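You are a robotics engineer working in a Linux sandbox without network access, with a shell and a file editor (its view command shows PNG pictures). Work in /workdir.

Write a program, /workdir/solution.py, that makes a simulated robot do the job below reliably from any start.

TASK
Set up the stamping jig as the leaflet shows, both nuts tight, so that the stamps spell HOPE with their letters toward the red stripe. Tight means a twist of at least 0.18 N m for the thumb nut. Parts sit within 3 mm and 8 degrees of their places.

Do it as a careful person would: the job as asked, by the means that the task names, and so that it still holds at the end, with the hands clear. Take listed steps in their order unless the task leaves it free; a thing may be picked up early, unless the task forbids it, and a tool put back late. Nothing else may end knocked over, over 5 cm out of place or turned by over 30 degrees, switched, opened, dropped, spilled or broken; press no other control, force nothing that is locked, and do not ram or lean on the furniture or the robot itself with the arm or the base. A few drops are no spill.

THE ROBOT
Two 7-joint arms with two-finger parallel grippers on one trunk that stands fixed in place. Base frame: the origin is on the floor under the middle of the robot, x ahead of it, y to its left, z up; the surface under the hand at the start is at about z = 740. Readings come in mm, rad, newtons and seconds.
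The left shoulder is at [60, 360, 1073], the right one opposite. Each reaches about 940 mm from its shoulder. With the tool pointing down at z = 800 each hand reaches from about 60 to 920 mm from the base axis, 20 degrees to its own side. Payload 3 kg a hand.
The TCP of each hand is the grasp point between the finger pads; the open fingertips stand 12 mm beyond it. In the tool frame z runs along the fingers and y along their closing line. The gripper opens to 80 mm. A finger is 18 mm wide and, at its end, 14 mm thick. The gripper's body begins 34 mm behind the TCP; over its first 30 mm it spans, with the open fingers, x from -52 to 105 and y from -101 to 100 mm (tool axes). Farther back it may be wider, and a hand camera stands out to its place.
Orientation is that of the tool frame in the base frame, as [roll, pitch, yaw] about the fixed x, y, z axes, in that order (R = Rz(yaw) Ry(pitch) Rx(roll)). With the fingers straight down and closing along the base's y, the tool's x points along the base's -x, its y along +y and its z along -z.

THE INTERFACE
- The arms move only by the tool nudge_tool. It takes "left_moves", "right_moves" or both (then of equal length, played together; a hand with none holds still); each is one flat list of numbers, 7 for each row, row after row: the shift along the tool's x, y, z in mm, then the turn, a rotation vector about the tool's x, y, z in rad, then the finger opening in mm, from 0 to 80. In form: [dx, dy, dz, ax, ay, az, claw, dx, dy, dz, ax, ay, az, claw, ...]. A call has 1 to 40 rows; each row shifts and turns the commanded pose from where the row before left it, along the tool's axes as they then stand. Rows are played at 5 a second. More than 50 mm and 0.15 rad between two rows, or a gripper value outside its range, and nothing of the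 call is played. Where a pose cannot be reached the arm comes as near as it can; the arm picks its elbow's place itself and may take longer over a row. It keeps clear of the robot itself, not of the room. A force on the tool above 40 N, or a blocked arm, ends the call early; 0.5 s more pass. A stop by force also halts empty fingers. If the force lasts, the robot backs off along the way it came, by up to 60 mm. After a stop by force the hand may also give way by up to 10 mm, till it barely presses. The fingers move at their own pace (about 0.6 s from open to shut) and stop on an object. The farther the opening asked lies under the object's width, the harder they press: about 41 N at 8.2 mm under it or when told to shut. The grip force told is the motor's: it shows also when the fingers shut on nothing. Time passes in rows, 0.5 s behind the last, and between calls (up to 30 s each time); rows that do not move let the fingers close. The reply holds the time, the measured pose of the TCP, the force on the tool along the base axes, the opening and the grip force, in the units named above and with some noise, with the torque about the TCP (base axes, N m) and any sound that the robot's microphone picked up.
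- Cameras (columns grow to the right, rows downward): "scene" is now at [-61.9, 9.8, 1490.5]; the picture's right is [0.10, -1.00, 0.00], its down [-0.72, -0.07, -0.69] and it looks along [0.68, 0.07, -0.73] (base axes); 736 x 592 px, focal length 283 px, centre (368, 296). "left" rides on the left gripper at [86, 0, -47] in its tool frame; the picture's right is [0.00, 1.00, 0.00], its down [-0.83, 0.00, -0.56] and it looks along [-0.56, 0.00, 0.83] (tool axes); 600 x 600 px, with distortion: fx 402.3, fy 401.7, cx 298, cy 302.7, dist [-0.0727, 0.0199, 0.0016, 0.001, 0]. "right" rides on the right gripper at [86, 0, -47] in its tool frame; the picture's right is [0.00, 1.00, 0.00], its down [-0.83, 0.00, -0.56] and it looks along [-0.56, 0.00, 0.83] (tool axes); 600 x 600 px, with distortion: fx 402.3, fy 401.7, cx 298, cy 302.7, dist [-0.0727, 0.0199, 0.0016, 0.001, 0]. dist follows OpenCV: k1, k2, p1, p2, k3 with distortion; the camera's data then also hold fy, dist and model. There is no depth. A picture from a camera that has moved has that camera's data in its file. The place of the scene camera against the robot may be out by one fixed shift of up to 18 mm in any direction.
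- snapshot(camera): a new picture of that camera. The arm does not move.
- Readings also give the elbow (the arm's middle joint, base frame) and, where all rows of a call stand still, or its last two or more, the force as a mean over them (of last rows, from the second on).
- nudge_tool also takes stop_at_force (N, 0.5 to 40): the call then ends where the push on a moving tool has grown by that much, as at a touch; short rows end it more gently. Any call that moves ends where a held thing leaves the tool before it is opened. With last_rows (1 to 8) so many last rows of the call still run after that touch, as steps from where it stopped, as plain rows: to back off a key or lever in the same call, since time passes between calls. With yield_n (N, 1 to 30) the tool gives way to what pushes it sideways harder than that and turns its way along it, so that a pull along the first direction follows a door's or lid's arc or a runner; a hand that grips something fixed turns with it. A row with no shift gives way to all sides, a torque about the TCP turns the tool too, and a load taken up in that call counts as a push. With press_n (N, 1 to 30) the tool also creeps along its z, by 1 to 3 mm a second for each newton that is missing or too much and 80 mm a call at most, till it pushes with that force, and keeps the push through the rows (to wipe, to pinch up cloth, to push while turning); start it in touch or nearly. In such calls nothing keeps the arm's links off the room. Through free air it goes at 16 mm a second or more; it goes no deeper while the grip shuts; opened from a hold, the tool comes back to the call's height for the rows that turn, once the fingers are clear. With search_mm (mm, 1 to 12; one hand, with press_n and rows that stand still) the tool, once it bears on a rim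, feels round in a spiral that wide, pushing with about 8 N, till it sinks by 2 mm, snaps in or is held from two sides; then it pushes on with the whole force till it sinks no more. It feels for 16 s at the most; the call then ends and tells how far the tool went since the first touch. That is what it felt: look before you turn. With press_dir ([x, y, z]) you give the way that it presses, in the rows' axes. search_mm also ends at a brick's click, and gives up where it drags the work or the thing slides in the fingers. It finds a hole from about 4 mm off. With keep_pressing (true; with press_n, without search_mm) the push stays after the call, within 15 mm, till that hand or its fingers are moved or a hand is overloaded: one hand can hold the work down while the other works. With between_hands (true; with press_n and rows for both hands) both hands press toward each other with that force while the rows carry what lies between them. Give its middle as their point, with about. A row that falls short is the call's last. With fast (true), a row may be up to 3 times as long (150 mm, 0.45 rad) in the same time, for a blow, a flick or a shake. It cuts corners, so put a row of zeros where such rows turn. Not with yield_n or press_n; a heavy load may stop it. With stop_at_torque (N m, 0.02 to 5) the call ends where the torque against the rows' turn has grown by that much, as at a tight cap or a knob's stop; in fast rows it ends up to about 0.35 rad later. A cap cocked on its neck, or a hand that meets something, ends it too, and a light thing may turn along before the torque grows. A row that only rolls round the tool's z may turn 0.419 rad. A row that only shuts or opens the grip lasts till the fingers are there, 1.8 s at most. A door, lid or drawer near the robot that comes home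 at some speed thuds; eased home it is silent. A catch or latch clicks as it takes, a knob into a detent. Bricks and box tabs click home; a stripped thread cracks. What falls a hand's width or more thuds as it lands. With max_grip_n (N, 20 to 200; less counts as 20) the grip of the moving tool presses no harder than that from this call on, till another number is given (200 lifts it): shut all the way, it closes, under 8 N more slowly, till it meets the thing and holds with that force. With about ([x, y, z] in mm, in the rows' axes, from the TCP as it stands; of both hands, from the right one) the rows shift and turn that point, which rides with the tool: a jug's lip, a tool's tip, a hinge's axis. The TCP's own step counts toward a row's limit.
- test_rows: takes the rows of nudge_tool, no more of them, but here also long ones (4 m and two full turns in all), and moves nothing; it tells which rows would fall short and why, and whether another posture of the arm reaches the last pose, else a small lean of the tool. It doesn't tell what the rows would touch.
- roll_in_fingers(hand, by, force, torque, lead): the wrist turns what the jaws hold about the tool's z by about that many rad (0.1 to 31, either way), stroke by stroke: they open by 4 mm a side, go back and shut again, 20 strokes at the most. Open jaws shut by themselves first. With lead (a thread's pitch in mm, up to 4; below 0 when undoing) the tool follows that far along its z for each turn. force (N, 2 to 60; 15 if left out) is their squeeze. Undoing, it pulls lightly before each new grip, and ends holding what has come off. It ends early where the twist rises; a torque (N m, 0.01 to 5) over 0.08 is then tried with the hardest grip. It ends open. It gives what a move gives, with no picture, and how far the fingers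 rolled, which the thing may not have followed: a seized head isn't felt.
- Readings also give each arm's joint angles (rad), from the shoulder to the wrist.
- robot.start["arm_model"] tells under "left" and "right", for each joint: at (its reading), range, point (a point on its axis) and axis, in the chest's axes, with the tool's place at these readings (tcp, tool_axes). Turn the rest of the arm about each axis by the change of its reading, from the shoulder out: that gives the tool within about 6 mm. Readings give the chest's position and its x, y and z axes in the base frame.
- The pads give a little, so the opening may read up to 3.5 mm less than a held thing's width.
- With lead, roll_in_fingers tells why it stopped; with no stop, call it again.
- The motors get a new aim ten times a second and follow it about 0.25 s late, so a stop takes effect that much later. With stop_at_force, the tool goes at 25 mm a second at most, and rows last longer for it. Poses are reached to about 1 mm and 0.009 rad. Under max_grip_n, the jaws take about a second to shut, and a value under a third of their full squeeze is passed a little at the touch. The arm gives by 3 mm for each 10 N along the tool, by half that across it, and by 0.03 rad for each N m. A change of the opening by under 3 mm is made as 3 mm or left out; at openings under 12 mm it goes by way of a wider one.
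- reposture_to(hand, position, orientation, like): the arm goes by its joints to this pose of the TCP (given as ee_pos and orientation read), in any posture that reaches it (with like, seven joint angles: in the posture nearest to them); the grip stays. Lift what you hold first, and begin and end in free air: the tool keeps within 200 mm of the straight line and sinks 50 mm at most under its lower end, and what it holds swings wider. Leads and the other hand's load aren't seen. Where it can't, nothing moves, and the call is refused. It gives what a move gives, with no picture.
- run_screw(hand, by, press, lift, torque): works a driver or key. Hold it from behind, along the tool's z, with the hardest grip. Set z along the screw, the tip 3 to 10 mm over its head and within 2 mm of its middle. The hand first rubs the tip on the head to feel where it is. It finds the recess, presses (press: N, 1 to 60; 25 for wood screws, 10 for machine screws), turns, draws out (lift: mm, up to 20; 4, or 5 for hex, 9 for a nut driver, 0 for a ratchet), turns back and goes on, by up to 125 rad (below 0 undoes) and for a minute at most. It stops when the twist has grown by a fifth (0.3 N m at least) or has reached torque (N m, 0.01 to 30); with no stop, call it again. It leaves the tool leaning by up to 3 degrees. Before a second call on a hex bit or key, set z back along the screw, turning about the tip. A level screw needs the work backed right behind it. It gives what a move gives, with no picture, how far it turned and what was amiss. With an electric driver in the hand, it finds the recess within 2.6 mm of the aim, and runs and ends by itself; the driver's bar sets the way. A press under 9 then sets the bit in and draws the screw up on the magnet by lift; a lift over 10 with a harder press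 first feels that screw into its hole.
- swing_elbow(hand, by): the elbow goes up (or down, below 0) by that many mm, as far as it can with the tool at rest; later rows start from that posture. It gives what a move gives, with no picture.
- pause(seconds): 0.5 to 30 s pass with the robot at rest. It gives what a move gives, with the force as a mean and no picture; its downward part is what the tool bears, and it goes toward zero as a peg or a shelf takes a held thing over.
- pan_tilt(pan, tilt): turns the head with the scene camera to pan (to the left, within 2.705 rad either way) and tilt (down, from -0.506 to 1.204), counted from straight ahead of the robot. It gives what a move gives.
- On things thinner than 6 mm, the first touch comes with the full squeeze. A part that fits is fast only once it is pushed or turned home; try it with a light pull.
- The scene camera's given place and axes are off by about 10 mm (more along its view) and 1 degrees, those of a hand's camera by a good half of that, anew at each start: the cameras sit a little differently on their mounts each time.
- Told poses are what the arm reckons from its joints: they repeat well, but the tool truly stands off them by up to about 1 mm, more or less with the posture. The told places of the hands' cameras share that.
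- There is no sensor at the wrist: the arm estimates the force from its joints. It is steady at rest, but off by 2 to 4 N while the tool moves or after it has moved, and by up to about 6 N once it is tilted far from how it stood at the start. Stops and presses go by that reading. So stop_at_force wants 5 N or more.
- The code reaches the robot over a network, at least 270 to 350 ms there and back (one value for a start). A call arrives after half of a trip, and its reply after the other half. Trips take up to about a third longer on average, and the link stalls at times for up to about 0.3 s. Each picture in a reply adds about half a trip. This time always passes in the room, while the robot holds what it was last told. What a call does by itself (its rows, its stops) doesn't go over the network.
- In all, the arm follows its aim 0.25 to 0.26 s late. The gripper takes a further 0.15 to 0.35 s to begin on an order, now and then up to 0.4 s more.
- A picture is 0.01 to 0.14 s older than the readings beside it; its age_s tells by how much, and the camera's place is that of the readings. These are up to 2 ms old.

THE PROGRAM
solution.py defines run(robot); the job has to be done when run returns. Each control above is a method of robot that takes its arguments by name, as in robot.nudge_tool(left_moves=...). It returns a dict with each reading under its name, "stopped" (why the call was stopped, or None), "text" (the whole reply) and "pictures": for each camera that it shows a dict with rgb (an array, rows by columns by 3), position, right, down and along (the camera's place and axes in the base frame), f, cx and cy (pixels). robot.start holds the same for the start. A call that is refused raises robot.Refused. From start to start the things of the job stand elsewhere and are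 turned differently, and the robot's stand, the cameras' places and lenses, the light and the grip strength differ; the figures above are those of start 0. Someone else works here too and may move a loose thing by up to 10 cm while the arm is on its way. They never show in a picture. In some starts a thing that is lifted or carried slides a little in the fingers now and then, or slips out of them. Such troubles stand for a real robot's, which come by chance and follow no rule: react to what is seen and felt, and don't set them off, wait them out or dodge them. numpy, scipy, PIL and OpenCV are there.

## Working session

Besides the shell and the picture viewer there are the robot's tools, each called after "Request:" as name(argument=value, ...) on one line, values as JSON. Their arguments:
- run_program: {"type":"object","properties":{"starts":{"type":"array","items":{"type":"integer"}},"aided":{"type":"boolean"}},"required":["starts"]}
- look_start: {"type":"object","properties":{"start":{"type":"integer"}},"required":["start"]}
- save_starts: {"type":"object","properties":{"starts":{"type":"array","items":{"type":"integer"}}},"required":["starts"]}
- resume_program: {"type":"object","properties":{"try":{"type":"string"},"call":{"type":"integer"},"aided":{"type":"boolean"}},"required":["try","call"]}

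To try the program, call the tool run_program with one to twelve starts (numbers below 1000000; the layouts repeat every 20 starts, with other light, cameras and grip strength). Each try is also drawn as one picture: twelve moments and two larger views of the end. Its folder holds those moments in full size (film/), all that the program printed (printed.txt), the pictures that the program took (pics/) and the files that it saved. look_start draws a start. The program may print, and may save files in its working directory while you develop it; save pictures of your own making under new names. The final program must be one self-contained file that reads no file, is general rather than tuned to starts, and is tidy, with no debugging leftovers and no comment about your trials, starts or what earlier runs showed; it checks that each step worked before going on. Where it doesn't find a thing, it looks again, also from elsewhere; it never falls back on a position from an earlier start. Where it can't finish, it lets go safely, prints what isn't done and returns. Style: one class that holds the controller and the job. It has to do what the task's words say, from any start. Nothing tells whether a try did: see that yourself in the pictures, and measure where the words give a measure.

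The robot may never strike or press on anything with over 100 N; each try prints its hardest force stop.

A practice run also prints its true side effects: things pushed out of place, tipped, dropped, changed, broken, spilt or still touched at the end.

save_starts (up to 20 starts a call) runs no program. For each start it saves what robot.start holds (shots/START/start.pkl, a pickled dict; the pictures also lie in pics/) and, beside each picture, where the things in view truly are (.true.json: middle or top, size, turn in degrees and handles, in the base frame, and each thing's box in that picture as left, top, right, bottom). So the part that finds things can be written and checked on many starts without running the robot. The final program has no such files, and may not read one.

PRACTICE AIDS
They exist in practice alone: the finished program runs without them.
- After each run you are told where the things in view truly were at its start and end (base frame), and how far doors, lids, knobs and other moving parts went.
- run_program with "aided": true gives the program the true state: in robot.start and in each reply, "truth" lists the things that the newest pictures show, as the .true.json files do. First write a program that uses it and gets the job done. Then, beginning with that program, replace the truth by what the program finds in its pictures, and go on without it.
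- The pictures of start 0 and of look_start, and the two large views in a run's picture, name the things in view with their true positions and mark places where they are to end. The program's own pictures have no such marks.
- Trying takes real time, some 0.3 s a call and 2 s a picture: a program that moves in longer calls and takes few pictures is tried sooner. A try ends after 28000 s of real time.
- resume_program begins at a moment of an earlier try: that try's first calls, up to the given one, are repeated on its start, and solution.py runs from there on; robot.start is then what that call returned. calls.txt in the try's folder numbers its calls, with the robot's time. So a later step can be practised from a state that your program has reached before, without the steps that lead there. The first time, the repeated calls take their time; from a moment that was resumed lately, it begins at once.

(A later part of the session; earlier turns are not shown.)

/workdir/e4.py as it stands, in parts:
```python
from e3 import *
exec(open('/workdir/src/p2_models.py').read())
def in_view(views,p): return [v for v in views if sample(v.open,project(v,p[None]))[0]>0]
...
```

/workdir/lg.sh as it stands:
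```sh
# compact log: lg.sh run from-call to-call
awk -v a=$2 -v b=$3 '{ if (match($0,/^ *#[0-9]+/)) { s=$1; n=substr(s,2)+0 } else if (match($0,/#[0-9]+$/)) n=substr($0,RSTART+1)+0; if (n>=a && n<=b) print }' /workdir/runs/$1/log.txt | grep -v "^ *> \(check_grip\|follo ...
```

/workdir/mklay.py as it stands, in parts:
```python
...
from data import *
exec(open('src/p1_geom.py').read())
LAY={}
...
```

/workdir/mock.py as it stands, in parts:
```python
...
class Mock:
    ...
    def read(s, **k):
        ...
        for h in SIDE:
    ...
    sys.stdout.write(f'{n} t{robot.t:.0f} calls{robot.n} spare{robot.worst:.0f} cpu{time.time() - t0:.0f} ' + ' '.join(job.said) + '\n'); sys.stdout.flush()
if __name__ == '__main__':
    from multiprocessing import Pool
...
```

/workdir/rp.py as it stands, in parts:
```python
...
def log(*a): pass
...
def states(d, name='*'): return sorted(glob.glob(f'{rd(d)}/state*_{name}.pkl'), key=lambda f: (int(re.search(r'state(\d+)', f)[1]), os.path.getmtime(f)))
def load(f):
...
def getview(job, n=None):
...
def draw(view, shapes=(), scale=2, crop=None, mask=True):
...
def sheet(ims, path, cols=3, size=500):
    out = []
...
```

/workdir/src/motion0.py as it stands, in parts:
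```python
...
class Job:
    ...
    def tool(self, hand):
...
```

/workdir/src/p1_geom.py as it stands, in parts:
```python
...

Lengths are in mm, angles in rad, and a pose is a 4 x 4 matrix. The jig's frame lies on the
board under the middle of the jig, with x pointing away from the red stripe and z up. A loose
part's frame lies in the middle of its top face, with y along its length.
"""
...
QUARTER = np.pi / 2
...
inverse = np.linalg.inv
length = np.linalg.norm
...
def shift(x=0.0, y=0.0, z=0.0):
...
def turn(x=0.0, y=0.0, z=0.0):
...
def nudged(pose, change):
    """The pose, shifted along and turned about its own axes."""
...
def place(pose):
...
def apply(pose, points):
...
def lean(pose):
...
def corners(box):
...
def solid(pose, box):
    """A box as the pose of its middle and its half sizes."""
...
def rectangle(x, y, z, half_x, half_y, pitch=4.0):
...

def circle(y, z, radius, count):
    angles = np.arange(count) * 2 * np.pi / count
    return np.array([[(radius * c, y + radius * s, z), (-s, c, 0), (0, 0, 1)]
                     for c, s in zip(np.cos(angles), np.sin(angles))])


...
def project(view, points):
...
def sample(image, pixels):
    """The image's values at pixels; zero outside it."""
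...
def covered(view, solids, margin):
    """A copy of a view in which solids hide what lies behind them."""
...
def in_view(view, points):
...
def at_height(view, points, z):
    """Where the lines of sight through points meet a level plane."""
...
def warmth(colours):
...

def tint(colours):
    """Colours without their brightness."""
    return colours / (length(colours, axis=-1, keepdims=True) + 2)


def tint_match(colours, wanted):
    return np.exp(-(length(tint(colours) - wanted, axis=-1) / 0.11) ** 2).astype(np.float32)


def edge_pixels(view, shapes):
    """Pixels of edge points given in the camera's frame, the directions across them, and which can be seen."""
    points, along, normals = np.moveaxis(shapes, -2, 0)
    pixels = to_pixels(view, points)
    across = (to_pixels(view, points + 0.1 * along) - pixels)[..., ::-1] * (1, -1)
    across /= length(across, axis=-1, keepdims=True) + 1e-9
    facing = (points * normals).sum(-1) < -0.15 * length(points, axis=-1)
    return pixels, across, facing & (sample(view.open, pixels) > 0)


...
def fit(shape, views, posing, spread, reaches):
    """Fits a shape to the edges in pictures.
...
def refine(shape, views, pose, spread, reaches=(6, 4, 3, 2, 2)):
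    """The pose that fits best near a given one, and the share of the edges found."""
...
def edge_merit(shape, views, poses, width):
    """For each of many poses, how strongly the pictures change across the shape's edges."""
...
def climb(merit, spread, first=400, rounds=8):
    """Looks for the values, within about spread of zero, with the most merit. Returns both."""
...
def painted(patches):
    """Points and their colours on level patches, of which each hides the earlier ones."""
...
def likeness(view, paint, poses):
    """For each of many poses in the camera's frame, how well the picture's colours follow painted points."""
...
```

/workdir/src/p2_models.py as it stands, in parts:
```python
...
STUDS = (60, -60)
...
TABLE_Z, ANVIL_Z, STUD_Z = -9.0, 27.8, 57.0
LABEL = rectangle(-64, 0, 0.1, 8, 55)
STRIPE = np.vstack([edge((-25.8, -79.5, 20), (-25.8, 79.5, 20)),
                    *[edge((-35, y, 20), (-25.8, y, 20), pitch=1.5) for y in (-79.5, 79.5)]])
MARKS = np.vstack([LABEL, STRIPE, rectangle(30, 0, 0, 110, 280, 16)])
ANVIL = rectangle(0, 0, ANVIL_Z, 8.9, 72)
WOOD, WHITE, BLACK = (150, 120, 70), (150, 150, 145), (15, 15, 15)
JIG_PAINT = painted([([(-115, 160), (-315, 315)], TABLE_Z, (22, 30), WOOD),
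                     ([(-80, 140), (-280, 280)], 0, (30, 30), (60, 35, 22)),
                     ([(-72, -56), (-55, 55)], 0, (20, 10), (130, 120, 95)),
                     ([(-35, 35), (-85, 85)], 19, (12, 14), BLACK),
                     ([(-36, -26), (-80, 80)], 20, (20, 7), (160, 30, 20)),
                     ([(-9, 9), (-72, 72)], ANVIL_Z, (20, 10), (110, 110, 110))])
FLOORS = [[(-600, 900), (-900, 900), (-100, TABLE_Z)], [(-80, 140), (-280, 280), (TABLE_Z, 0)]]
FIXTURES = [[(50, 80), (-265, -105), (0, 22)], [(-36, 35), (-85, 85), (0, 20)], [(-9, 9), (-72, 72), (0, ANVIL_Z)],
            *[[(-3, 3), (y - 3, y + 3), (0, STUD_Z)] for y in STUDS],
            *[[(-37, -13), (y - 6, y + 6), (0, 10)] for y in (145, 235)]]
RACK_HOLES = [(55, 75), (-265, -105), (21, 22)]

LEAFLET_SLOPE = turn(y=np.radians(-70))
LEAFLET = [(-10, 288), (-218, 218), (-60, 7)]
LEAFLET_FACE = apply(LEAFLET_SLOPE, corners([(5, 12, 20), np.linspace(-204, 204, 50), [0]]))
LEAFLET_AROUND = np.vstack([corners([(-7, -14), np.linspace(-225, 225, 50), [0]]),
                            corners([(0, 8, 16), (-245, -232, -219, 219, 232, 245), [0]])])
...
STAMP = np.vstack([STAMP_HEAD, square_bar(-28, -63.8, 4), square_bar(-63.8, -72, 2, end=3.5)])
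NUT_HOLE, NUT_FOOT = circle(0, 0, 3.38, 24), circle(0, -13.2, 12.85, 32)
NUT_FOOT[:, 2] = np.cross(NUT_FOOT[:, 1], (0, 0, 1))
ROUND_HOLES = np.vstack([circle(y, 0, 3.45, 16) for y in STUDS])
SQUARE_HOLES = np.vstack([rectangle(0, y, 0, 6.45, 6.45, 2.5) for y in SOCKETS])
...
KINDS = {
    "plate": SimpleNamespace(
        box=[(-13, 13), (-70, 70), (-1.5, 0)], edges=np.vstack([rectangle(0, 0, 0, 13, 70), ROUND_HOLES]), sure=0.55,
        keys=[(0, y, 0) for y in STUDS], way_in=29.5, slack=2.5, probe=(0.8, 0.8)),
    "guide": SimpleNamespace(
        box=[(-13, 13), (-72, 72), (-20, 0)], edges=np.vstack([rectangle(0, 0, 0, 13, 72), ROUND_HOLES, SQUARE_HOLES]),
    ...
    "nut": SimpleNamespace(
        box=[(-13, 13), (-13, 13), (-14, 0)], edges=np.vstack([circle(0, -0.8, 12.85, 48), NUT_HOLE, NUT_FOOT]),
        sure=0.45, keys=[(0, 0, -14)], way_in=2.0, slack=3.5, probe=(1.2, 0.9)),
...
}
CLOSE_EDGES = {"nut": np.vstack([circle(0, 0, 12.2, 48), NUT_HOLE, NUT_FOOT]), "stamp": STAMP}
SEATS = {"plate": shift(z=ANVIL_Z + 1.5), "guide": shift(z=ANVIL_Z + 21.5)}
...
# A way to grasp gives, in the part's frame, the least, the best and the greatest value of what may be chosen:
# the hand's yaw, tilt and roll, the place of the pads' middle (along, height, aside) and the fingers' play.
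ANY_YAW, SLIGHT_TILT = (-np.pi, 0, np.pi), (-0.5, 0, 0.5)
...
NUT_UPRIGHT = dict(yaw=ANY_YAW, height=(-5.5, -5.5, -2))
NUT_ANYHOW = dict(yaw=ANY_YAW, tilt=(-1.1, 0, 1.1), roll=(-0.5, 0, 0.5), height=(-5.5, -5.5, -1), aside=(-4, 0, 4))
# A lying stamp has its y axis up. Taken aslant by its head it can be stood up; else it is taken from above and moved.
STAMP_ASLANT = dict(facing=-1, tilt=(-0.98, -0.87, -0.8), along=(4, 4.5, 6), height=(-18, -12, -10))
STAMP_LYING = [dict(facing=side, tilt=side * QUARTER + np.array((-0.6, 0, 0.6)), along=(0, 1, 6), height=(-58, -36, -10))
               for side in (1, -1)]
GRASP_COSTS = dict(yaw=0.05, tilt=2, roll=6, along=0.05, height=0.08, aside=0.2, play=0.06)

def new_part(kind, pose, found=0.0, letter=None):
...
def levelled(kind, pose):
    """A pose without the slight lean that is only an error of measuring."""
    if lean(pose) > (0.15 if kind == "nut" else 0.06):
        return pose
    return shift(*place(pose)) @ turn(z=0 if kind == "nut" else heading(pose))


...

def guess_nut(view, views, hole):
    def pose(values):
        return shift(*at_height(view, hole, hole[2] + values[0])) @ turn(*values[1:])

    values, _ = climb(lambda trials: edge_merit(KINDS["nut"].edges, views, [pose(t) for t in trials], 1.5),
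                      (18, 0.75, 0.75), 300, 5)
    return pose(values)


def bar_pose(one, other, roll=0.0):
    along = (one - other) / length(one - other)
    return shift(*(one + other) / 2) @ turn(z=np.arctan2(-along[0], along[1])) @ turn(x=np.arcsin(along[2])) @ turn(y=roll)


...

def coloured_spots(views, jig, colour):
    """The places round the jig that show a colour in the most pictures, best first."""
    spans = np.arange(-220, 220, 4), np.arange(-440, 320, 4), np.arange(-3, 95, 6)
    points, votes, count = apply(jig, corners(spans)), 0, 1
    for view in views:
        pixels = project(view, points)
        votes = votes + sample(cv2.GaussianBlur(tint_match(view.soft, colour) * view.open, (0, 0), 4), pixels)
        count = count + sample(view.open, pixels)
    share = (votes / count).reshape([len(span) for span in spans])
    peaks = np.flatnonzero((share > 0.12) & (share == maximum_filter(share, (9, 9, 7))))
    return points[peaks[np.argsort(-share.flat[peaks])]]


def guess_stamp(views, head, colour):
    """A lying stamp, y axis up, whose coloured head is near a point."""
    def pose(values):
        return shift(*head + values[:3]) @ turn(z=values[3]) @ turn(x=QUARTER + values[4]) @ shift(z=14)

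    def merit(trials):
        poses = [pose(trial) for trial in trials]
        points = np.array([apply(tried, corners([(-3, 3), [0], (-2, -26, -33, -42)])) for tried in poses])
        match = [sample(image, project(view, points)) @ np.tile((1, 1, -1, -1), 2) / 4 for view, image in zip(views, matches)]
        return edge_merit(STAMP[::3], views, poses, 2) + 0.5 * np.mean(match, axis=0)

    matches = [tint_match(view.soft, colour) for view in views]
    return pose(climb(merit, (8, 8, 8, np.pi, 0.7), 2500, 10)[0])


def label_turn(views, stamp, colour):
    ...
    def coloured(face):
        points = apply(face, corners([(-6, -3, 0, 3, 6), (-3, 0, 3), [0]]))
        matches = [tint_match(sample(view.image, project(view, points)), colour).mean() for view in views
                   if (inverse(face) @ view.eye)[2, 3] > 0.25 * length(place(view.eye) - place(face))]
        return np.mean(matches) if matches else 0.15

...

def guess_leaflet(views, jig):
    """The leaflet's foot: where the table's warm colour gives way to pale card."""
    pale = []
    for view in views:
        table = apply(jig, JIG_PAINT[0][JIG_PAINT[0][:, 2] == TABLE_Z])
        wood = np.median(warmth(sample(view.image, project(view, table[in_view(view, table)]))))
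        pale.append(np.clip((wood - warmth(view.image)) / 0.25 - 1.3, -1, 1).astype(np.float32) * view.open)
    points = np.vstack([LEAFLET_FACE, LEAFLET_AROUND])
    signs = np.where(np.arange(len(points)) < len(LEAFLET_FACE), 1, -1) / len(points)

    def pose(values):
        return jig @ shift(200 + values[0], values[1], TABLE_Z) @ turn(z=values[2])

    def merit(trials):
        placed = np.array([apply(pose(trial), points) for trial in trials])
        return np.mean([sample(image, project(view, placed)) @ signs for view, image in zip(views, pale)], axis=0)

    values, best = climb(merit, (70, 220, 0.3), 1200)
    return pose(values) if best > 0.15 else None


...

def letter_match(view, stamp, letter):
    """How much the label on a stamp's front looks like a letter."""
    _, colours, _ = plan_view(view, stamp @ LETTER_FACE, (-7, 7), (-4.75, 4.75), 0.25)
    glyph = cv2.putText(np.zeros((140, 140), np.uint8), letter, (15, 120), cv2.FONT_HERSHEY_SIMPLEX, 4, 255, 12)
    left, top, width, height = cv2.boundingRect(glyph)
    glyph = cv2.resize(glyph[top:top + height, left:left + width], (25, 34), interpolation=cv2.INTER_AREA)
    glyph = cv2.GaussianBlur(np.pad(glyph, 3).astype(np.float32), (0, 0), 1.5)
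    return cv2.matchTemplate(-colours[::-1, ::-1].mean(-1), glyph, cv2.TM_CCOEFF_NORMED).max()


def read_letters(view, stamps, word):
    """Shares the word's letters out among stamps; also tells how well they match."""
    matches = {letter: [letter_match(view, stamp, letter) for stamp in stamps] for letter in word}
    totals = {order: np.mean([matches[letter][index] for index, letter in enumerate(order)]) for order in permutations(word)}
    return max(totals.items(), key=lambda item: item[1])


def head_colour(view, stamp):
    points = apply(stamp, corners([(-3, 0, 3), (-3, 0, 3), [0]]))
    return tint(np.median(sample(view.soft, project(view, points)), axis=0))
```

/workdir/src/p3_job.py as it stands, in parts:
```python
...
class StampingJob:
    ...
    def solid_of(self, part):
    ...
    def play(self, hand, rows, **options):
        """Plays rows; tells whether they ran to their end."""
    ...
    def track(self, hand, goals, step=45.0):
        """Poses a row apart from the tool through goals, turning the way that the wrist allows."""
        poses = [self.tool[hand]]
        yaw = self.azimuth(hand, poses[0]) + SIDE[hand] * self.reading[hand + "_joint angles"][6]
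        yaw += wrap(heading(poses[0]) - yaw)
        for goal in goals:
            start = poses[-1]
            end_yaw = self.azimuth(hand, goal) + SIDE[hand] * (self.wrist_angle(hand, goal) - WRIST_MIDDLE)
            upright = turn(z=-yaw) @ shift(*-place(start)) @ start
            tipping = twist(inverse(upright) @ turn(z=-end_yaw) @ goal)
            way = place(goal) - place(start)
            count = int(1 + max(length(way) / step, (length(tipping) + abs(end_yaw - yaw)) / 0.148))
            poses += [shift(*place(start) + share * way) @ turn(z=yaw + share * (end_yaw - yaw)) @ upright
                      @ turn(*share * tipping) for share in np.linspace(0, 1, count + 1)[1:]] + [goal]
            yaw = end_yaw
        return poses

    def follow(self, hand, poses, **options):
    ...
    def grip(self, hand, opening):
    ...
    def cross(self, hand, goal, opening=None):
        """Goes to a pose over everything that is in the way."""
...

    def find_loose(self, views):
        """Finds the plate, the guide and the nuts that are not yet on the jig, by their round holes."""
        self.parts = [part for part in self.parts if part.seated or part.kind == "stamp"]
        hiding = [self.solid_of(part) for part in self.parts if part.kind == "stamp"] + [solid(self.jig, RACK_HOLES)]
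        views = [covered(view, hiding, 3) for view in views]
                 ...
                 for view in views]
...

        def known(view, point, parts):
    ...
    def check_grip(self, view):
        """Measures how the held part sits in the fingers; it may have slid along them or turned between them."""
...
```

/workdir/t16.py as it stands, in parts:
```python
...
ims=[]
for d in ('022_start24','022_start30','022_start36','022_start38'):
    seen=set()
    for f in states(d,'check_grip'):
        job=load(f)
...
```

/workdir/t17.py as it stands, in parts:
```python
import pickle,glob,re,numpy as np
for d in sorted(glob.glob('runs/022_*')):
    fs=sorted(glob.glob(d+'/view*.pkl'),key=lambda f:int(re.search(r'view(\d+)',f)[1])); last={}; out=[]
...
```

```bash
cd /workdir && export OMP_NUM_THREADS=1 OPENBLAS_NUM_THREADS=1; cat > t19.py <<'EOF'
from rp import *
from scipy.optimize import minimize
def ring(z,r,n,normal):
    c=circle(0,z,r,n); c[:,2]=np.cross(c[:,1],(0,0,1)) if normal==0 else (0,0,normal); return c
def scan(v,pose,mk,vals):
    return [edge_merit(mk(x),[v],[pose],1)[0] for x in vals]
V=[]
for d in ('022_start24','022_start36','022_start38','022_start33','022_start20'):
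    for f in states(d,'check_grip'):
        job=load(f)
        if job.held.kind!='nut': continue
        v=getview(job); job.check_grip(v); v.open=v.frame; V.append((v,v.tool@job.held.grip))
zs=np.arange(-12,-8,.25); print('rim z',dict(zip(zs.tolist(),np.mean([scan(v,p,lambda z:ring(z,12.85,48,0),zs) for v,p in V],0).round(2).tolist())))
job=load([f for f in states('022_start30','check_grip') if 'state300' in f][0]); v=getview(job); v.open=v.frame
p0=v.tool@job.held.grip@shift(z=-14)@turn(x=np.pi)
def model(x): return np.vstack([ring(-14,3.38,24,-1),ring(-14,x[0],32,-1),ring(x[1],x[2],48,-1)])
val,m=climb(lambda T:np.array([edge_merit(model(np.add(t[:3],(7,-10,12.3))),[v],[shift(*t[3:])@p0],1.5)[0] for t in T]),(1.5,1.5,.7,3,3,4),3000,16); print(np.add(val[:3],(7,-10,12.3)),val[3:],m)
sheet([draw(v,[(model(np.add(val[:3],(7,-10,12.3))),shift(*val[3:])@p0)],3,20,False)],'v/a.png',1,400)
for d in sorted(glob.glob('runs/022_*')):
    job=load(states(d,'find_loose')[0]); out={}
    for n in (19,21,23):
        if not os.path.exists(f'{d}/view{n}.pkl'): continue
        v=getview(job,n)
        def col(p):
            p=np.array(p,float); s=in_view(v,p); return sample(v.soft,project(v,p[s]))
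        for t in v.truth:
            if 'nut' in t['name']: out.setdefault('nut',[]).append(col(circle(0,4,8,12)[:,0]+t['centre']))
        out.setdefault('rack',[]).append(col(apply(job.jig,[(53,y,22) for y in range(-260,-110,10)])))
        out.setdefault('table',[]).append(col(apply(job.jig,[(x,y,-9) for y in range(-300,-110,20) for x in(-100,160)])))
        out.setdefault('board',[]).append(col(apply(job.jig,[(x,y,0) for y in range(-260,-110,20) for x in(-50,0)])))
    print(d[-2:],*[f"{k}{tint(np.median(np.vstack(c),0)).round(2)}{length(np.median(np.vstack(c),0)):.0f}" for k,c in out.items()],job.colours['O'].round(2))
EOF
timeout 560 python t19.py
```

```text
rim z {-12.0: 0.13, -11.75: 0.14, -11.5: 0.16, -11.25: 0.19, -11.0: 0.24, -10.75: 0.3, -10.5: 0.39, -10.25: 0.48, -10.0: 0.56, -9.75: 0.59, -9.5: 0.58, -9.25: 0.51, -9.0: 0.42, -8.75: 0.31, -8.5: 0.23, -8.25: 0.18}
[ 8.14 -9.96 12.37] [-2.49 -0.59  3.18] 0.7892875671386719
20 nut[0.78 0.59 0.07]127 rack[0.81 0.53 0.1 ]68 table[0.7  0.6  0.37]158 board[0.8  0.5  0.21]52 [0.78 0.6  0.04]
24 nut[0.77 0.6  0.09]119 rack[0.81 0.53 0.1 ]67 table[0.67 0.59 0.41]150 board[0.78 0.48 0.28]46 [0.77 0.6  0.04]
28 nut[0.8  0.58 0.05]128 rack[0.82 0.52 0.14]98 table[0.7  0.59 0.39]200 board[0.79 0.51 0.27]72 [0.79 0.59 0.04]
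29 nut[0.79 0.58 0.08]150 rack[0.83 0.51 0.12]97 table[0.71 0.58 0.37]196 board[0.8  0.49 0.26]70 [0.79 0.59 0.04]
30 nut[0.79 0.58 0.06]114 rack[0.82 0.51 0.11]76 table[0.69 0.58 0.4 ]157 board[0.81 0.47 0.21]51 [0.78 0.6  0.04]
31 nut[0.79 0.58 0.08]149 rack[0.83 0.52 0.1 ]93 table[0.7  0.59 0.38]201 board[0.81 0.49 0.23]64 [0.79 0.59 0.03]
32 nut[0.79 0.59 0.08]144 rack[0.82 0.53 0.09]82 table[0.7  0.59 0.37]172 board[0.79 0.5  0.23]57 [0.78 0.6  0.04]
33 nut[0.77 0.61 0.1 ]143 rack[0.81 0.53 0.09]75 table[0.69 0.6  0.36]165 board[0.8  0.51 0.2 ]52 [0.78 0.61 0.03]
35 nut[0.78 0.6  0.05]135 rack[0.82 0.52 0.08]72 table[0.71 0.6  0.32]147 board[0.79 0.52 0.22]61 [0.78 0.6  0.03]
36 nut[0.79 0.58 0.06]137 rack[0.82 0.52 0.11]81 table[0.71 0.59 0.34]174 board[0.81 0.49 0.2 ]61 [0.79 0.59 0.04]
38 nut[0.81 0.56 0.09]139 rack[0.84 0.5  0.08]91 table[0.74 0.58 0.32]172 board[0.82 0.49 0.17]65 [0.81 0.57 0.02]
39 nut[0.79 0.59 0.06]133 rack[0.82 0.52 0.09]77 table[0.71 0.6  0.35]163 board[0.8  0.51 0.17]57 [0.78 0.6  0.03]
```

```bash
cd /workdir && python - <<'EOF'
import re
p='src/p1_geom.py'; s=open(p).read()
s=s.replace('''Lengths are in mm, angles in rad, and a pose is a 4 x 4 matrix. The jig's frame lies on the
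board under the middle of the jig, with x pointing away from the red stripe and z up. A loose
part's frame lies in the middle of its top face, with y along its length.''','''Lengths are in mm, angles in rad, and a pose is a 4 x 4 matrix. The jig's frame lies under the
middle of the jig, with x pointing away from the red stripe and z up. The jig can slide on its
board; the board's frame is where the jig's was at first. A part's frame lies in the middle of
its top face, with y along its length.''')
s=s.replace('''def circle(y, z, radius, count):
    angles = np.arange(count) * 2 * np.pi / count
    return np.array([[(radius * c, y + radius * s, z), (-s, c, 0), (0, 0, 1)]
                     for c, s in zip(np.cos(angles), np.sin(angles))])''','''def circle(y, z, radius, count, outward=0.0, upward=1.0):
    angles = np.arange(count) * 2 * np.pi / count
    return np.array([[(radius * c, y + radius * s, z), (-s, c, 0), (outward * c, outward * s, upward)]
                     for c, s in zip(np.cos(angles), np.sin(angles))])''')
open(p,'w').write(s)
p='src/p2_models.py'; s=open(p).read()
s=s.replace('''NUT_HOLE, NUT_FOOT = circle(0, 0, 3.38, 24), circle(0, -13.2, 12.85, 32)
NUT_FOOT[:, 2] = np.cross(NUT_FOOT[:, 1], (0, 0, 1))
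''','''NUT_BODY = np.vstack([circle(0, 0, 3.38, 20), circle(0, -9.6, 12.85, 32, 1, 0), circle(0, -9.6, 12.85, 32, 0, -1),
                      circle(0, -0.5, 12.85, 32, 0.9, -0.4), circle(0, -14, 8, 24, 0.5, -0.85), circle(0, -14, 3.38, 20, 0, -1)])
''')
s=s.replace("edges=np.vstack([circle(0, -0.8, 12.85, 48), NUT_HOLE, NUT_FOOT])","edges=np.vstack([circle(0, -0.8, 12.85, 40), NUT_BODY])")
s=s.replace("np.vstack([circle(0, 0, 12.2, 48), NUT_HOLE, NUT_FOOT])","np.vstack([circle(0, 0, 12.2, 48), NUT_BODY])")
a=s.index('def guess_nut'); b=s.index('def bar_pose')
s=s[:a]+s[b:]
s=s.replace('''def guess_stamp(''','''def guess_nut(views, middle):
    """A nut, whichever way up, whose middle is near a point."""
    def brassy(trials):
        merits = 0
        for view, match in zip(views, matches):
            rings = np.vstack([circle(0, 0, radius, 12)[:, 0] for radius in (6, 10, 15, 18)]) @ view.eye[:3, :3].T
            merits = merits + sample(match, project(view, middle + trials[:, None] + rings)) @ np.repeat((1, 1, -1, -1), 12)
        return merits

    def pose(values, axes):
        return shift(*middle + values[:3]) @ axes @ turn(*values[3:]) @ shift(z=5.5)

    def guess(axes):
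        values, merit = climb(lambda trials: edge_merit(KINDS["nut"].edges[::2], views, [pose(t, axes) for t in trials], 1.5),
                              (2.5, 2.5, 3, 0.6, 0.6), 300, 5)
        return merit, pose(values, axes)

    matches = [cv2.GaussianBlur(tint_match(view.soft, BRASS), (0, 0), 2) for view in views]
    middle = middle + climb(brassy, (12, 12, 16))[0]
    starts = [np.eye(4), turn(x=np.pi), *[turn(z=yaw) @ turn(x=QUARTER) for yaw in np.arange(6) * np.pi / 3]]
    return [pose for _, pose in sorted(map(guess, starts), key=lambda guessed: -guessed[0])[:3]]


def guess_stamp(''')
s=s.replace("np.arange(-440, 320, 4)","np.arange(-440, 440, 4)")
s=s.replace("WOOD, WHITE, BLACK = (150, 120, 70), (150, 150, 145), (15, 15, 15)","WOOD, BLACK, BRASS = (150, 120, 70), (15, 15, 15), (0.79, 0.59, 0.06)")
open(p,'w').write(s)
EOF
cat > t20.py <<'EOF'
from rp import *
import time
from multiprocessing import Pool
def work(f):
    cv2.setNumThreads(1); t0=time.time()
    job=load(f); L=open(job.dir+'/log.txt').read(); ns=re.findall(r'> find_loose\(\((.*?)\)\) #%d\n'%job.n,L)[0]; ns=[int(x) for x in re.findall(r'\d+',ns)][:6]
    views=[getview(job,n) for n in ns]; T={tuple(t['centre']):t for v in views for t in v.truth if 'nut' in t['name'] and t['centre'][2]<800}
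    if not any(p.kind=='plate' and p.seated for p in job.parts): job.parts+=[new_part(k,inverse(job.jig)@shift(*t['centre'])@turn(z=np.radians(t['yaw']+90))@shift(z=1)) for k in ['plate'] for t in [t for v in views for t in v.truth if k in t['name']][:1]]
    hid=[job.solid_of(p) for p in job.parts if p.kind!='guide' and (p.kind!='nut' or p.seated)]+[solid(job.leaflet@LEAFLET_SLOPE,[*LEAFLET[:2],(-1,0)])]
    views=[covered(v,hid,3) for v in views]; out=[]
    for i,spot in enumerate(coloured_spots(views,job.jig,BRASS)[:6]):
        near=[v for v in views if in_view(v,spot[None])[0]]
        pose,found=max((refine(KINDS['nut'].edges,near,g,(2,2,2,.15,.15,1e-3),(3,2,2)) for g in guess_nut(near,spot)),key=lambda r:r[1])
        mid=apply(pose,(0,0,-7)); c=min(T,key=lambda c:length(mid-c)); e=mid-c
        out.append(f"[{i} {found:.2f} {e.round().astype(int)} t{T[c]['tilt']}/{np.degrees(np.arccos(pose[2,2])):.0f}]" if length(e)<15 else f"x{found:.2f}")
    return f"{job.dir[-2:]}#{job.n} n{len(T)} {time.time()-t0:.0f}s "+' '.join(out).replace('  ',' ').replace('[ ','[')
if __name__=='__main__':
    fs=[]
    for d in sorted(glob.glob('/workdir/runs/022*')):
        S=states(d,'find_loose'); fs+=S[:1]+([] if d[-2:] not in('29','30','24','38') else S[1:2] if d[-2:]=='29' else S[1:])
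    for r in Pool(2).imap(work,fs): print(r,flush=True)
EOF
export OMP_NUM_THREADS=1 OPENBLAS_NUM_THREADS=1; timeout 570 python t20.py
```

```text
multiprocessing.pool.RemoteTraceback: 
"""
Traceback (most recent call last):
  File "/workdir/t20.py", line 13, in work
    pose,found=max((refine(KINDS['nut'].edges,near,g,(2,2,2,.15,.15,1e-3),(3,2,2)) for g in guess_nut(near,spot)),key=lambda r:r[1])
                                                                                            ~~~~~~~~~^^^^^^^^^^^
  File "job", line 506, in guess_nut
  File "job", line 291, in climb
ValueError: operands could not be broadcast together with shapes (12,3) (144,3) 
"""

The above exception was the direct cause of the following exception:

Traceback (most recent call last):
  File "/workdir/t20.py", line 21, in <module>
    for r in Pool(2).imap(work,fs): print(r,flush=True)
             ~~~~~~~~~~~~^^^^^^^^^
ValueError: operands could not be broadcast together with shapes (12,3) (144,3) 
```

```bash
cd /workdir && sed -i 's/near=\[v for v in views if in_view(v,spot\[None\])\[0\]\]/near=[v for v in views if in_view(v,spot[None])[0]] or views/' t20.py; export OMP_NUM_THREADS=1 OPENBLAS_NUM_THREADS=1; timeout 570 python t20.py
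```

```text
20#42 n2 24s x0.46 x0.68 x0.41 x0.39 x0.70 x0.38
24#42 n2 24s x0.51 x0.31 x0.49 x0.34 [4 0.88 [1 0 -2] t19/16] [5 0.59 [1 1 -1] t43/122]
24#161 n1 23s x0.53 x0.42 x0.35 [3 0.63 [2 -1 -7] t41/58] x0.54 x0.38
24#199 n1 19s x0.66 x0.44 x0.44 x0.26 x0.83 [5 0.91 [4 1 -6] t41/50]
24#239 n1 23s x0.60 x0.52 x0.56 x0.39 [4 0.93 [0 -1 -1] t0/2] x0.38
28#42 n2 26s x0.58 x0.55 [2 0.93 [0 0 -1] t0/3] x0.49 x0.59 x0.45
29#42 n2 31s x0.43 x0.59 x0.72 [3 0.86 [0 1 0] t0/3] x0.32 [5 0.89 [0 0 1] t0/3]
29#117 n2 30s x0.49 x0.63 x0.47 x0.33 x0.69 x0.44
30#42 n2 31s x0.45 x0.48 [2 0.93 [-1 1 0] t18/17] [3 0.89 [-1 1 0] t0/2] x0.67 x0.52
30#64 n2 30s x0.46 x0.55 x0.54 [3 0.91 [0 1 -1] t18/16] [4 0.90 [-1 1 0] t0/3] x0.50
30#86 n2 29s x0.40 x0.46 x0.52 [3 0.92 [0 1 -1] t18/16] [4 0.88 [-1 1 0] t0/3] x0.42
30#212 n1 38s x0.40 x0.41 x0.55 [3 0.81 [0 1 -1] t180/178] x0.30 x0.68
30#246 n1 31s x0.39 x0.56 [2 0.78 [0 0 -1] t180/178] x0.69 [4 0.65 [3 0 9] t180/25] x0.48
30#264 n1 29s x0.47 [1 0.76 [0 0 -1] t180/179] x0.50 x0.73 x0.63 x0.50
30#289 n1 33s x0.47 [1 0.77 [0 1 -1] t180/178] x0.49 x0.65 x0.66 x0.49
30#408 n1 32s x0.54 x0.52 [2 0.97 [0 0 0] t0/1] x0.47 x0.46 x0.61
31#42 n2 32s x0.45 x0.54 x0.50 [3 0.93 [0 0 0] t0/1] x0.43 x0.47
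32#42 n2 35s x0.65 x0.41 x0.47 [3 0.53 [4 -2 -6] t16/15] x0.45 x0.52
33#42 n2 29s x0.55 x0.63 x0.65 x0.67 x0.29 x0.44
35#42 n2 33s x0.55 x0.66 x0.35 x0.33 [4 0.87 [0 1 0] t0/3] x0.37
36#42 n2 26s x0.46 [1 0.72 [-2 -6 12] t0/6] x0.46 x0.61 [4 0.93 [1 0 0] t39/38] x0.47
38#42 n2 30s [0 0.73 [-3 -2 14] t0/16] x0.57 x0.28 x0.33 x0.48 x0.46
38#159 n1 24s [0 0.93 [1 0 0] t0/6] x0.70 x0.38 x0.67 x0.46 x0.50
39#42 n2 32s x0.46 x0.68 x0.33 x0.27 x0.40 [5 0.94 [0 0 -1] t35/34]
```

```bash
cd /workdir && cat > t21.py <<'EOF'
from rp import *
ims=[]
for d,ns in (('022_start20',(21,23)),('022_start24',(21,)),):
    job=load(states(d,'find_loose')[0])
    for n in ns:
        v=getview(job,n); ims.append(draw(v,[],1,mask=False)); 
        m=tint_match(v.soft,BRASS); b=length(v.soft,axis=-1); 
        ims.append((np.dstack([m*0,m*np.clip((b/np.percentile(b,75)-.4)/.3,0,1),m])*255).astype(np.uint8))
sheet(ims[::2]+ims[1::2],'v/a.png',3,400)
EOF
python t21.py
```

```text
(no output)
```

View /workdir/v/a.png

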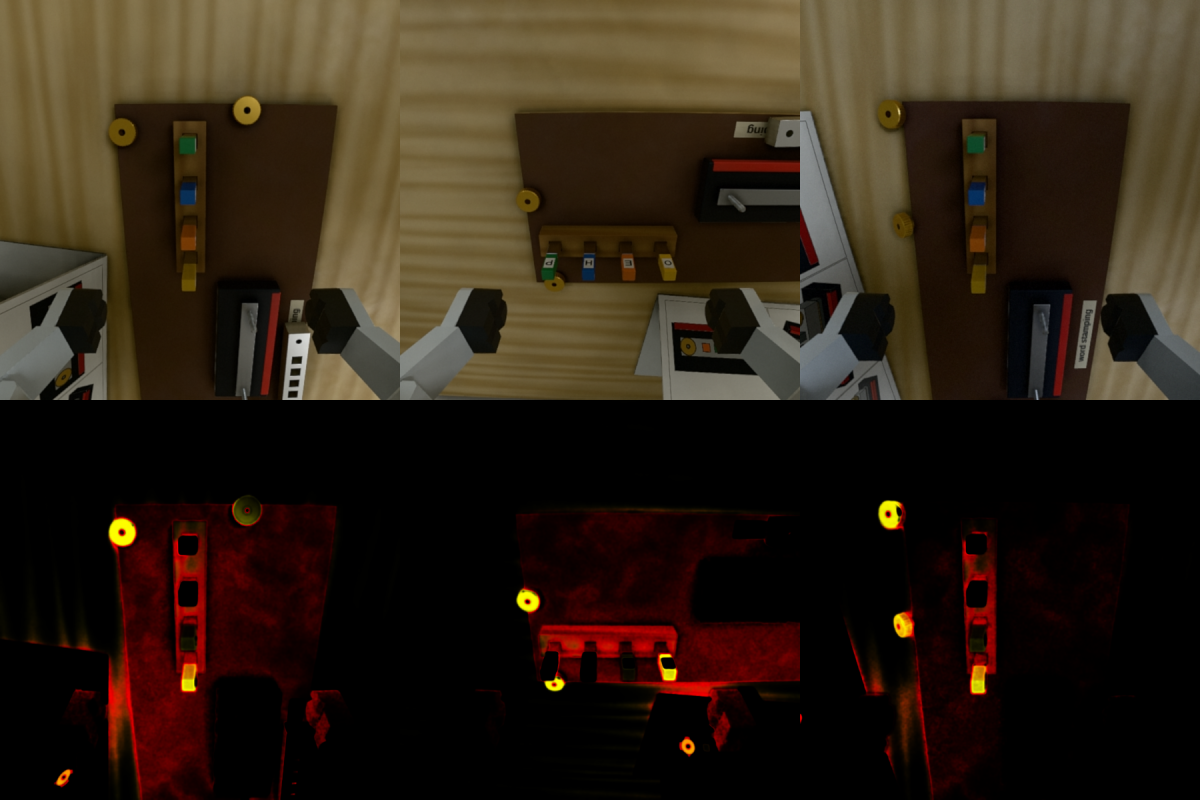

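```bash
cd /workdir && python - <<'EOF'
def sub(s, old, new, n=1):
    assert s.count(old) >= 1, old
    assert n == 0 or s.count(old) == n, (s.count(old), old)
    return s.replace(old, new)
def between(s, a, b, new):
    i = s.index(a); j = s.index(b, i); return s[:i] + new + s[j:]
p='src/p1_geom.py'; s=open(p).read()
s=sub(s,'''def edge_pixels(''','''def brightness(view):
    return np.percentile(length(view.soft, axis=-1), 75)


def colour_match(view, colour):
    """A picture of how well a view shows a colour that is given in shares of the view's brightness."""
    share = length(view.soft, axis=-1) / length(colour) / brightness(view)
    return tint_match(view.soft, colour) * np.clip(4 * share - 2, 0, 1).astype(np.float32) * view.open


def edge_pixels(''')
s=between(s,'def tint(','def brightness','''def tint_match(colours, wanted):
    """How much colours are like a wanted one, whatever their brightness."""
    apart = colours / (length(colours, axis=-1, keepdims=True) + 2) - np.divide(wanted, length(wanted))
    return np.exp(-(length(apart, axis=-1) / 0.11) ** 2).astype(np.float32)


''')
open(p,'w').write(s)

p='src/p2_models.py'; s=open(p).read()
s=between(s,'MARKS = ','RACK_HOLES','''ANVIL = rectangle(0, 0, ANVIL_Z, 8.9, 72)
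BOARD_MARKS = np.vstack([LABEL, STRIPE, ANVIL, rectangle(30, 0, 0, 110, 280, 16)])
BROWN, BRASS = (60, 35, 22), (0.66, 0.49, 0.05)
JIG_PATCHES = [([(-35, 35), (-85, 85)], 19, (12, 14), (15, 15, 15)), ([(-36, -26), (-80, 80)], 20, (20, 7), (160, 30, 20)),
               ([(-9, 9), (-72, 72)], ANVIL_Z, (20, 10), (110, 110, 110))]
JIG_PAINT = painted([([(-52, 52), (-102, 102)], 0, (14, 14), BROWN), *JIG_PATCHES])
BOARD_PAINT = painted([([(-115, 160), (-315, 315)], TABLE_Z, (22, 30), (150, 120, 70)),
                       ([(-80, 140), (-280, 280)], 0, (30, 30), BROWN),
                       ([(-72, -56), (-55, 55)], 0, (20, 10), (130, 120, 95)), *JIG_PATCHES])
FLOORS = [[(-600, 900), (-900, 900), (-100, TABLE_Z)], [(-80, 140), (-280, 280), (TABLE_Z, 0)]]
BOARD_FITTINGS = [[(50, 80), (-265, -105), (0, 22)], *[[(-37, -13), (y - 6, y + 6), (0, 10)] for y in (145, 235)]]
JIG_BODY = [[(-36, 35), (-85, 85), (0, 20)], [(-9, 9), (-72, 72), (0, ANVIL_Z)],
            *[[(-3, 3), (y - 3, y + 3), (0, STUD_Z)] for y in STUDS]]
''')
s=sub(s,'''NUT_ANYHOW = dict(yaw=ANY_YAW, tilt=(-1.1, 0, 1.1), roll=(-0.5, 0, 0.5), height=(-5.5, -5.5, -1), aside=(-4, 0, 4))''',
'''NUT_ANYHOW = dict(yaw=ANY_YAW, tilt=(-1.1, 0, 1.1), roll=(-0.5, 0, 0.5), height=(-5.5, -5.5, 0), aside=(-6, 0, 6))
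NUT_TOPPLED = [dict(yaw=ANY_YAW, tilt=side * np.array((0.3, 0.3, 2.8)), height=(-12, -5, -2)) for side in (1, -1)]''')
s=sub(s,'''STAMP_LYING = [dict(facing=side, tilt=side * QUARTER + np.array((-0.6, 0, 0.6)), along=(0, 1, 6), height=(-58, -36, -10))
               for side in (1, -1)]
GRASP_COSTS = dict(yaw=0.05, tilt=2, roll=6, along=0.05, height=0.08, aside=0.2, play=0.06)''',
'''STAMP_LYING = [dict(facing=side, tilt=side * QUARTER + np.array((-0.7, 0, 0.7)), roll=(-0.2, 0, 0.2), spin=(-0.45, 0, 0.45),
                    along=(0, 1, 7), height=(-60, -36, -6)) for side in (1, -1)]
GRASP_COSTS = dict(yaw=0.05, tilt=2, roll=6, spin=5, along=0.05, height=0.06, aside=0.2, play=0.06)''')
s=sub(s,"# the hand's yaw, tilt and roll, the place of the pads' middle (along, height, aside) and the fingers' play.",
"# the hand's yaw, tilt, roll and spin, the place of the pads' middle (along, height, aside) and the fingers' play.")
s=sub(s,"sorted((np.array","sorted((np.array",0) if False else s
s=sub(s,'''        return pose
    return shift(*place(pose))''','''        return pose
    return shift(*place(pose))''')
s=sub(s,'''    if lean(pose) > (0.15 if kind == "nut" else 0.06):
''','''    if lean(pose) > (0.15 if kind == "nut" else 0.06) or kind == "nut" and pose[2, 2] < 0:
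''')
s=between(s,'def guess_nut','def guess_stamp','''def guess_nuts(view, views, hole):
    """The upright and the upturned nut that fit best with their hole on a line of sight."""
    def guess(face):
        def pose(values):
            return shift(*at_height(view, hole, hole[2] + values[0])) @ turn(*values[1:]) @ face

        return pose(climb(lambda trials: edge_merit(KINDS["nut"].edges, views, [pose(t) for t in trials], 1.5),
                          (18, 0.75, 0.75), 300, 5)[0])

    return [guess(np.eye(4)), guess(turn(x=np.pi) @ shift(z=14))]


def guess_toppled_nuts(views, spot):
    """Nuts that stand on their rim near a brassy spot, facing all ways."""
    def brassy(trials):
        rings = np.vstack([circle(0, 0, radius, 12)[:, 0] for radius in (4, 8, 14, 17)])
        return sum(sample(match, project(view, spot + trials[:, None] + rings @ view.eye[:3, :3].T)) @ np.repeat((1, -1), 24)
                   for view, match in zip(views, matches))

    def guess(yaw):
        def pose(values):
            return shift(*middle + values[:3]) @ turn(z=yaw + values[3]) @ turn(x=QUARTER + values[4]) @ shift(z=5.5)

        return pose(climb(lambda trials: edge_merit(KINDS["nut"].edges, views, [pose(t) for t in trials], 1.5),
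                          (3, 3, 4, 0.55, 0.35), 300, 5)[0])

    matches = [cv2.GaussianBlur(colour_match(view, BRASS), (0, 0), 2) for view in views]
    middle = spot + climb(brassy, (12, 12, 16))[0]
    return [guess(yaw) for yaw in np.arange(6) * np.pi / 3]


''')
s=sub(s,"cv2.GaussianBlur(tint_match(view.soft, colour) * view.open, (0, 0), 4)","cv2.GaussianBlur(colour_match(view, colour), (0, 0), 4)")
s=sub(s,"def coloured_spots(views, jig, colour):\n    \"\"\"The places round the jig","def coloured_spots(views, board, colour):\n    \"\"\"The places on and round the board")
s=sub(s,"apply(jig, corners(spans))","apply(board, corners(spans))")
s=sub(s,"return np.mean(matches) if matches else 0.15","return np.mean(matches) if matches else 0.45")
s=between(s,'def guess_leaflet','def letter_match','''def guess_leaflet(views, board):
    """The leaflet's foot: where the table's warm colour gives way to pale card."""
    table, pale = apply(board, BOARD_PAINT[0][BOARD_PAINT[0][:, 2] == TABLE_Z]), []
    for view in views:
        wood = np.median(warmth(sample(view.image, project(view, table[in_view(view, table)]))))
        pale.append(np.clip((wood - warmth(view.image)) / 0.25 - 1.3, -1, 1).astype(np.float32) * view.open)
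    points = np.vstack([LEAFLET_FACE, LEAFLET_AROUND])
    signs = np.where(np.arange(len(points)) < len(LEAFLET_FACE), 1, -1) / len(points)

    def pose(values):
        return board @ shift(200 + values[0], values[1], TABLE_Z) @ turn(z=values[2])

    def merit(trials):
        placed = np.array([apply(pose(trial), points) for trial in trials])
        return np.mean([sample(image, project(view, placed)) @ signs for view, image in zip(views, pale)], axis=0)

    values, best = climb(merit, (70, 220, 0.3), 1200)
    return pose(values) if best > 0.15 else None


def guess_painted(view, paint, around, spread, trials):
    """The level pose, within a spread round a given one, at which the picture shows a paint; else None."""
    def pose(values):
        return around @ shift(*values[:2]) @ turn(z=values[2])

    values, match = climb(lambda tried: likeness(view, paint, inverse(view.eye) @ np.array([pose(t) for t in tried])),
                          spread, trials)
    return pose(values) if match > 0.6 else None


def hand_eye(views, board):
    """From pictures of the bare jig: how the camera sits off its told place, the board's pose, the share of edges found."""
    def merit(trials):
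        boards = np.array([board @ shift(*trial[:2]) @ turn(z=trial[2]) for trial in trials])
        backs = np.array([shift(*-trial[3:]) for trial in trials])
        return sum(likeness(view, BOARD_PAINT, backs @ inverse(view.eye) @ boards) for view in views)

    def solved(values):
        return nudged(shift(*rough[3:]), values), board @ shift(*values[6:9] + (*rough[:2], 0)) @ turn(z=rough[2] + values[9])

    def posing(values):
        offset, pose = solved(values)
        return [inverse(view.eye @ offset) @ pose for view in views]

    rough, _ = climb(merit, (15, 15, 0.04, 12, 12, 20), 300)
    values, found = fit(BOARD_MARKS, views, posing,
                        np.array([6, 6, 6, 0.015, 0.015, 0.015, 10, 10, 3, 0.03]), (10, 8, 6, 4, 3, 2, 2))
    return *solved(values), found


''')
s=between(s,'def read_letters','def head_colour','''def read_letters(view, stamps, word):
    """The letters of a word, shared out among stamps; None if one of them does not match."""
    matches = {letter: [letter_match(view, stamp, letter) for stamp in stamps] for letter in word}
    orders = {order: [matches[letter][index] for index, letter in enumerate(order)] for order in permutations(word)}
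    best = max(orders, key=lambda order: sum(orders[order]))
    return "".join(best) if min(orders[best]) > 0.5 else None


''')
s=sub(s,"    return tint(np.median(sample(view.soft, project(view, points)), axis=0))","    return np.median(sample(view.soft, project(view, points)), axis=0) / brightness(view)")
open(p,'w').write(s)
EOF
grep -n "jig" src/p3_job.py | wc -l
```

```text
67
```

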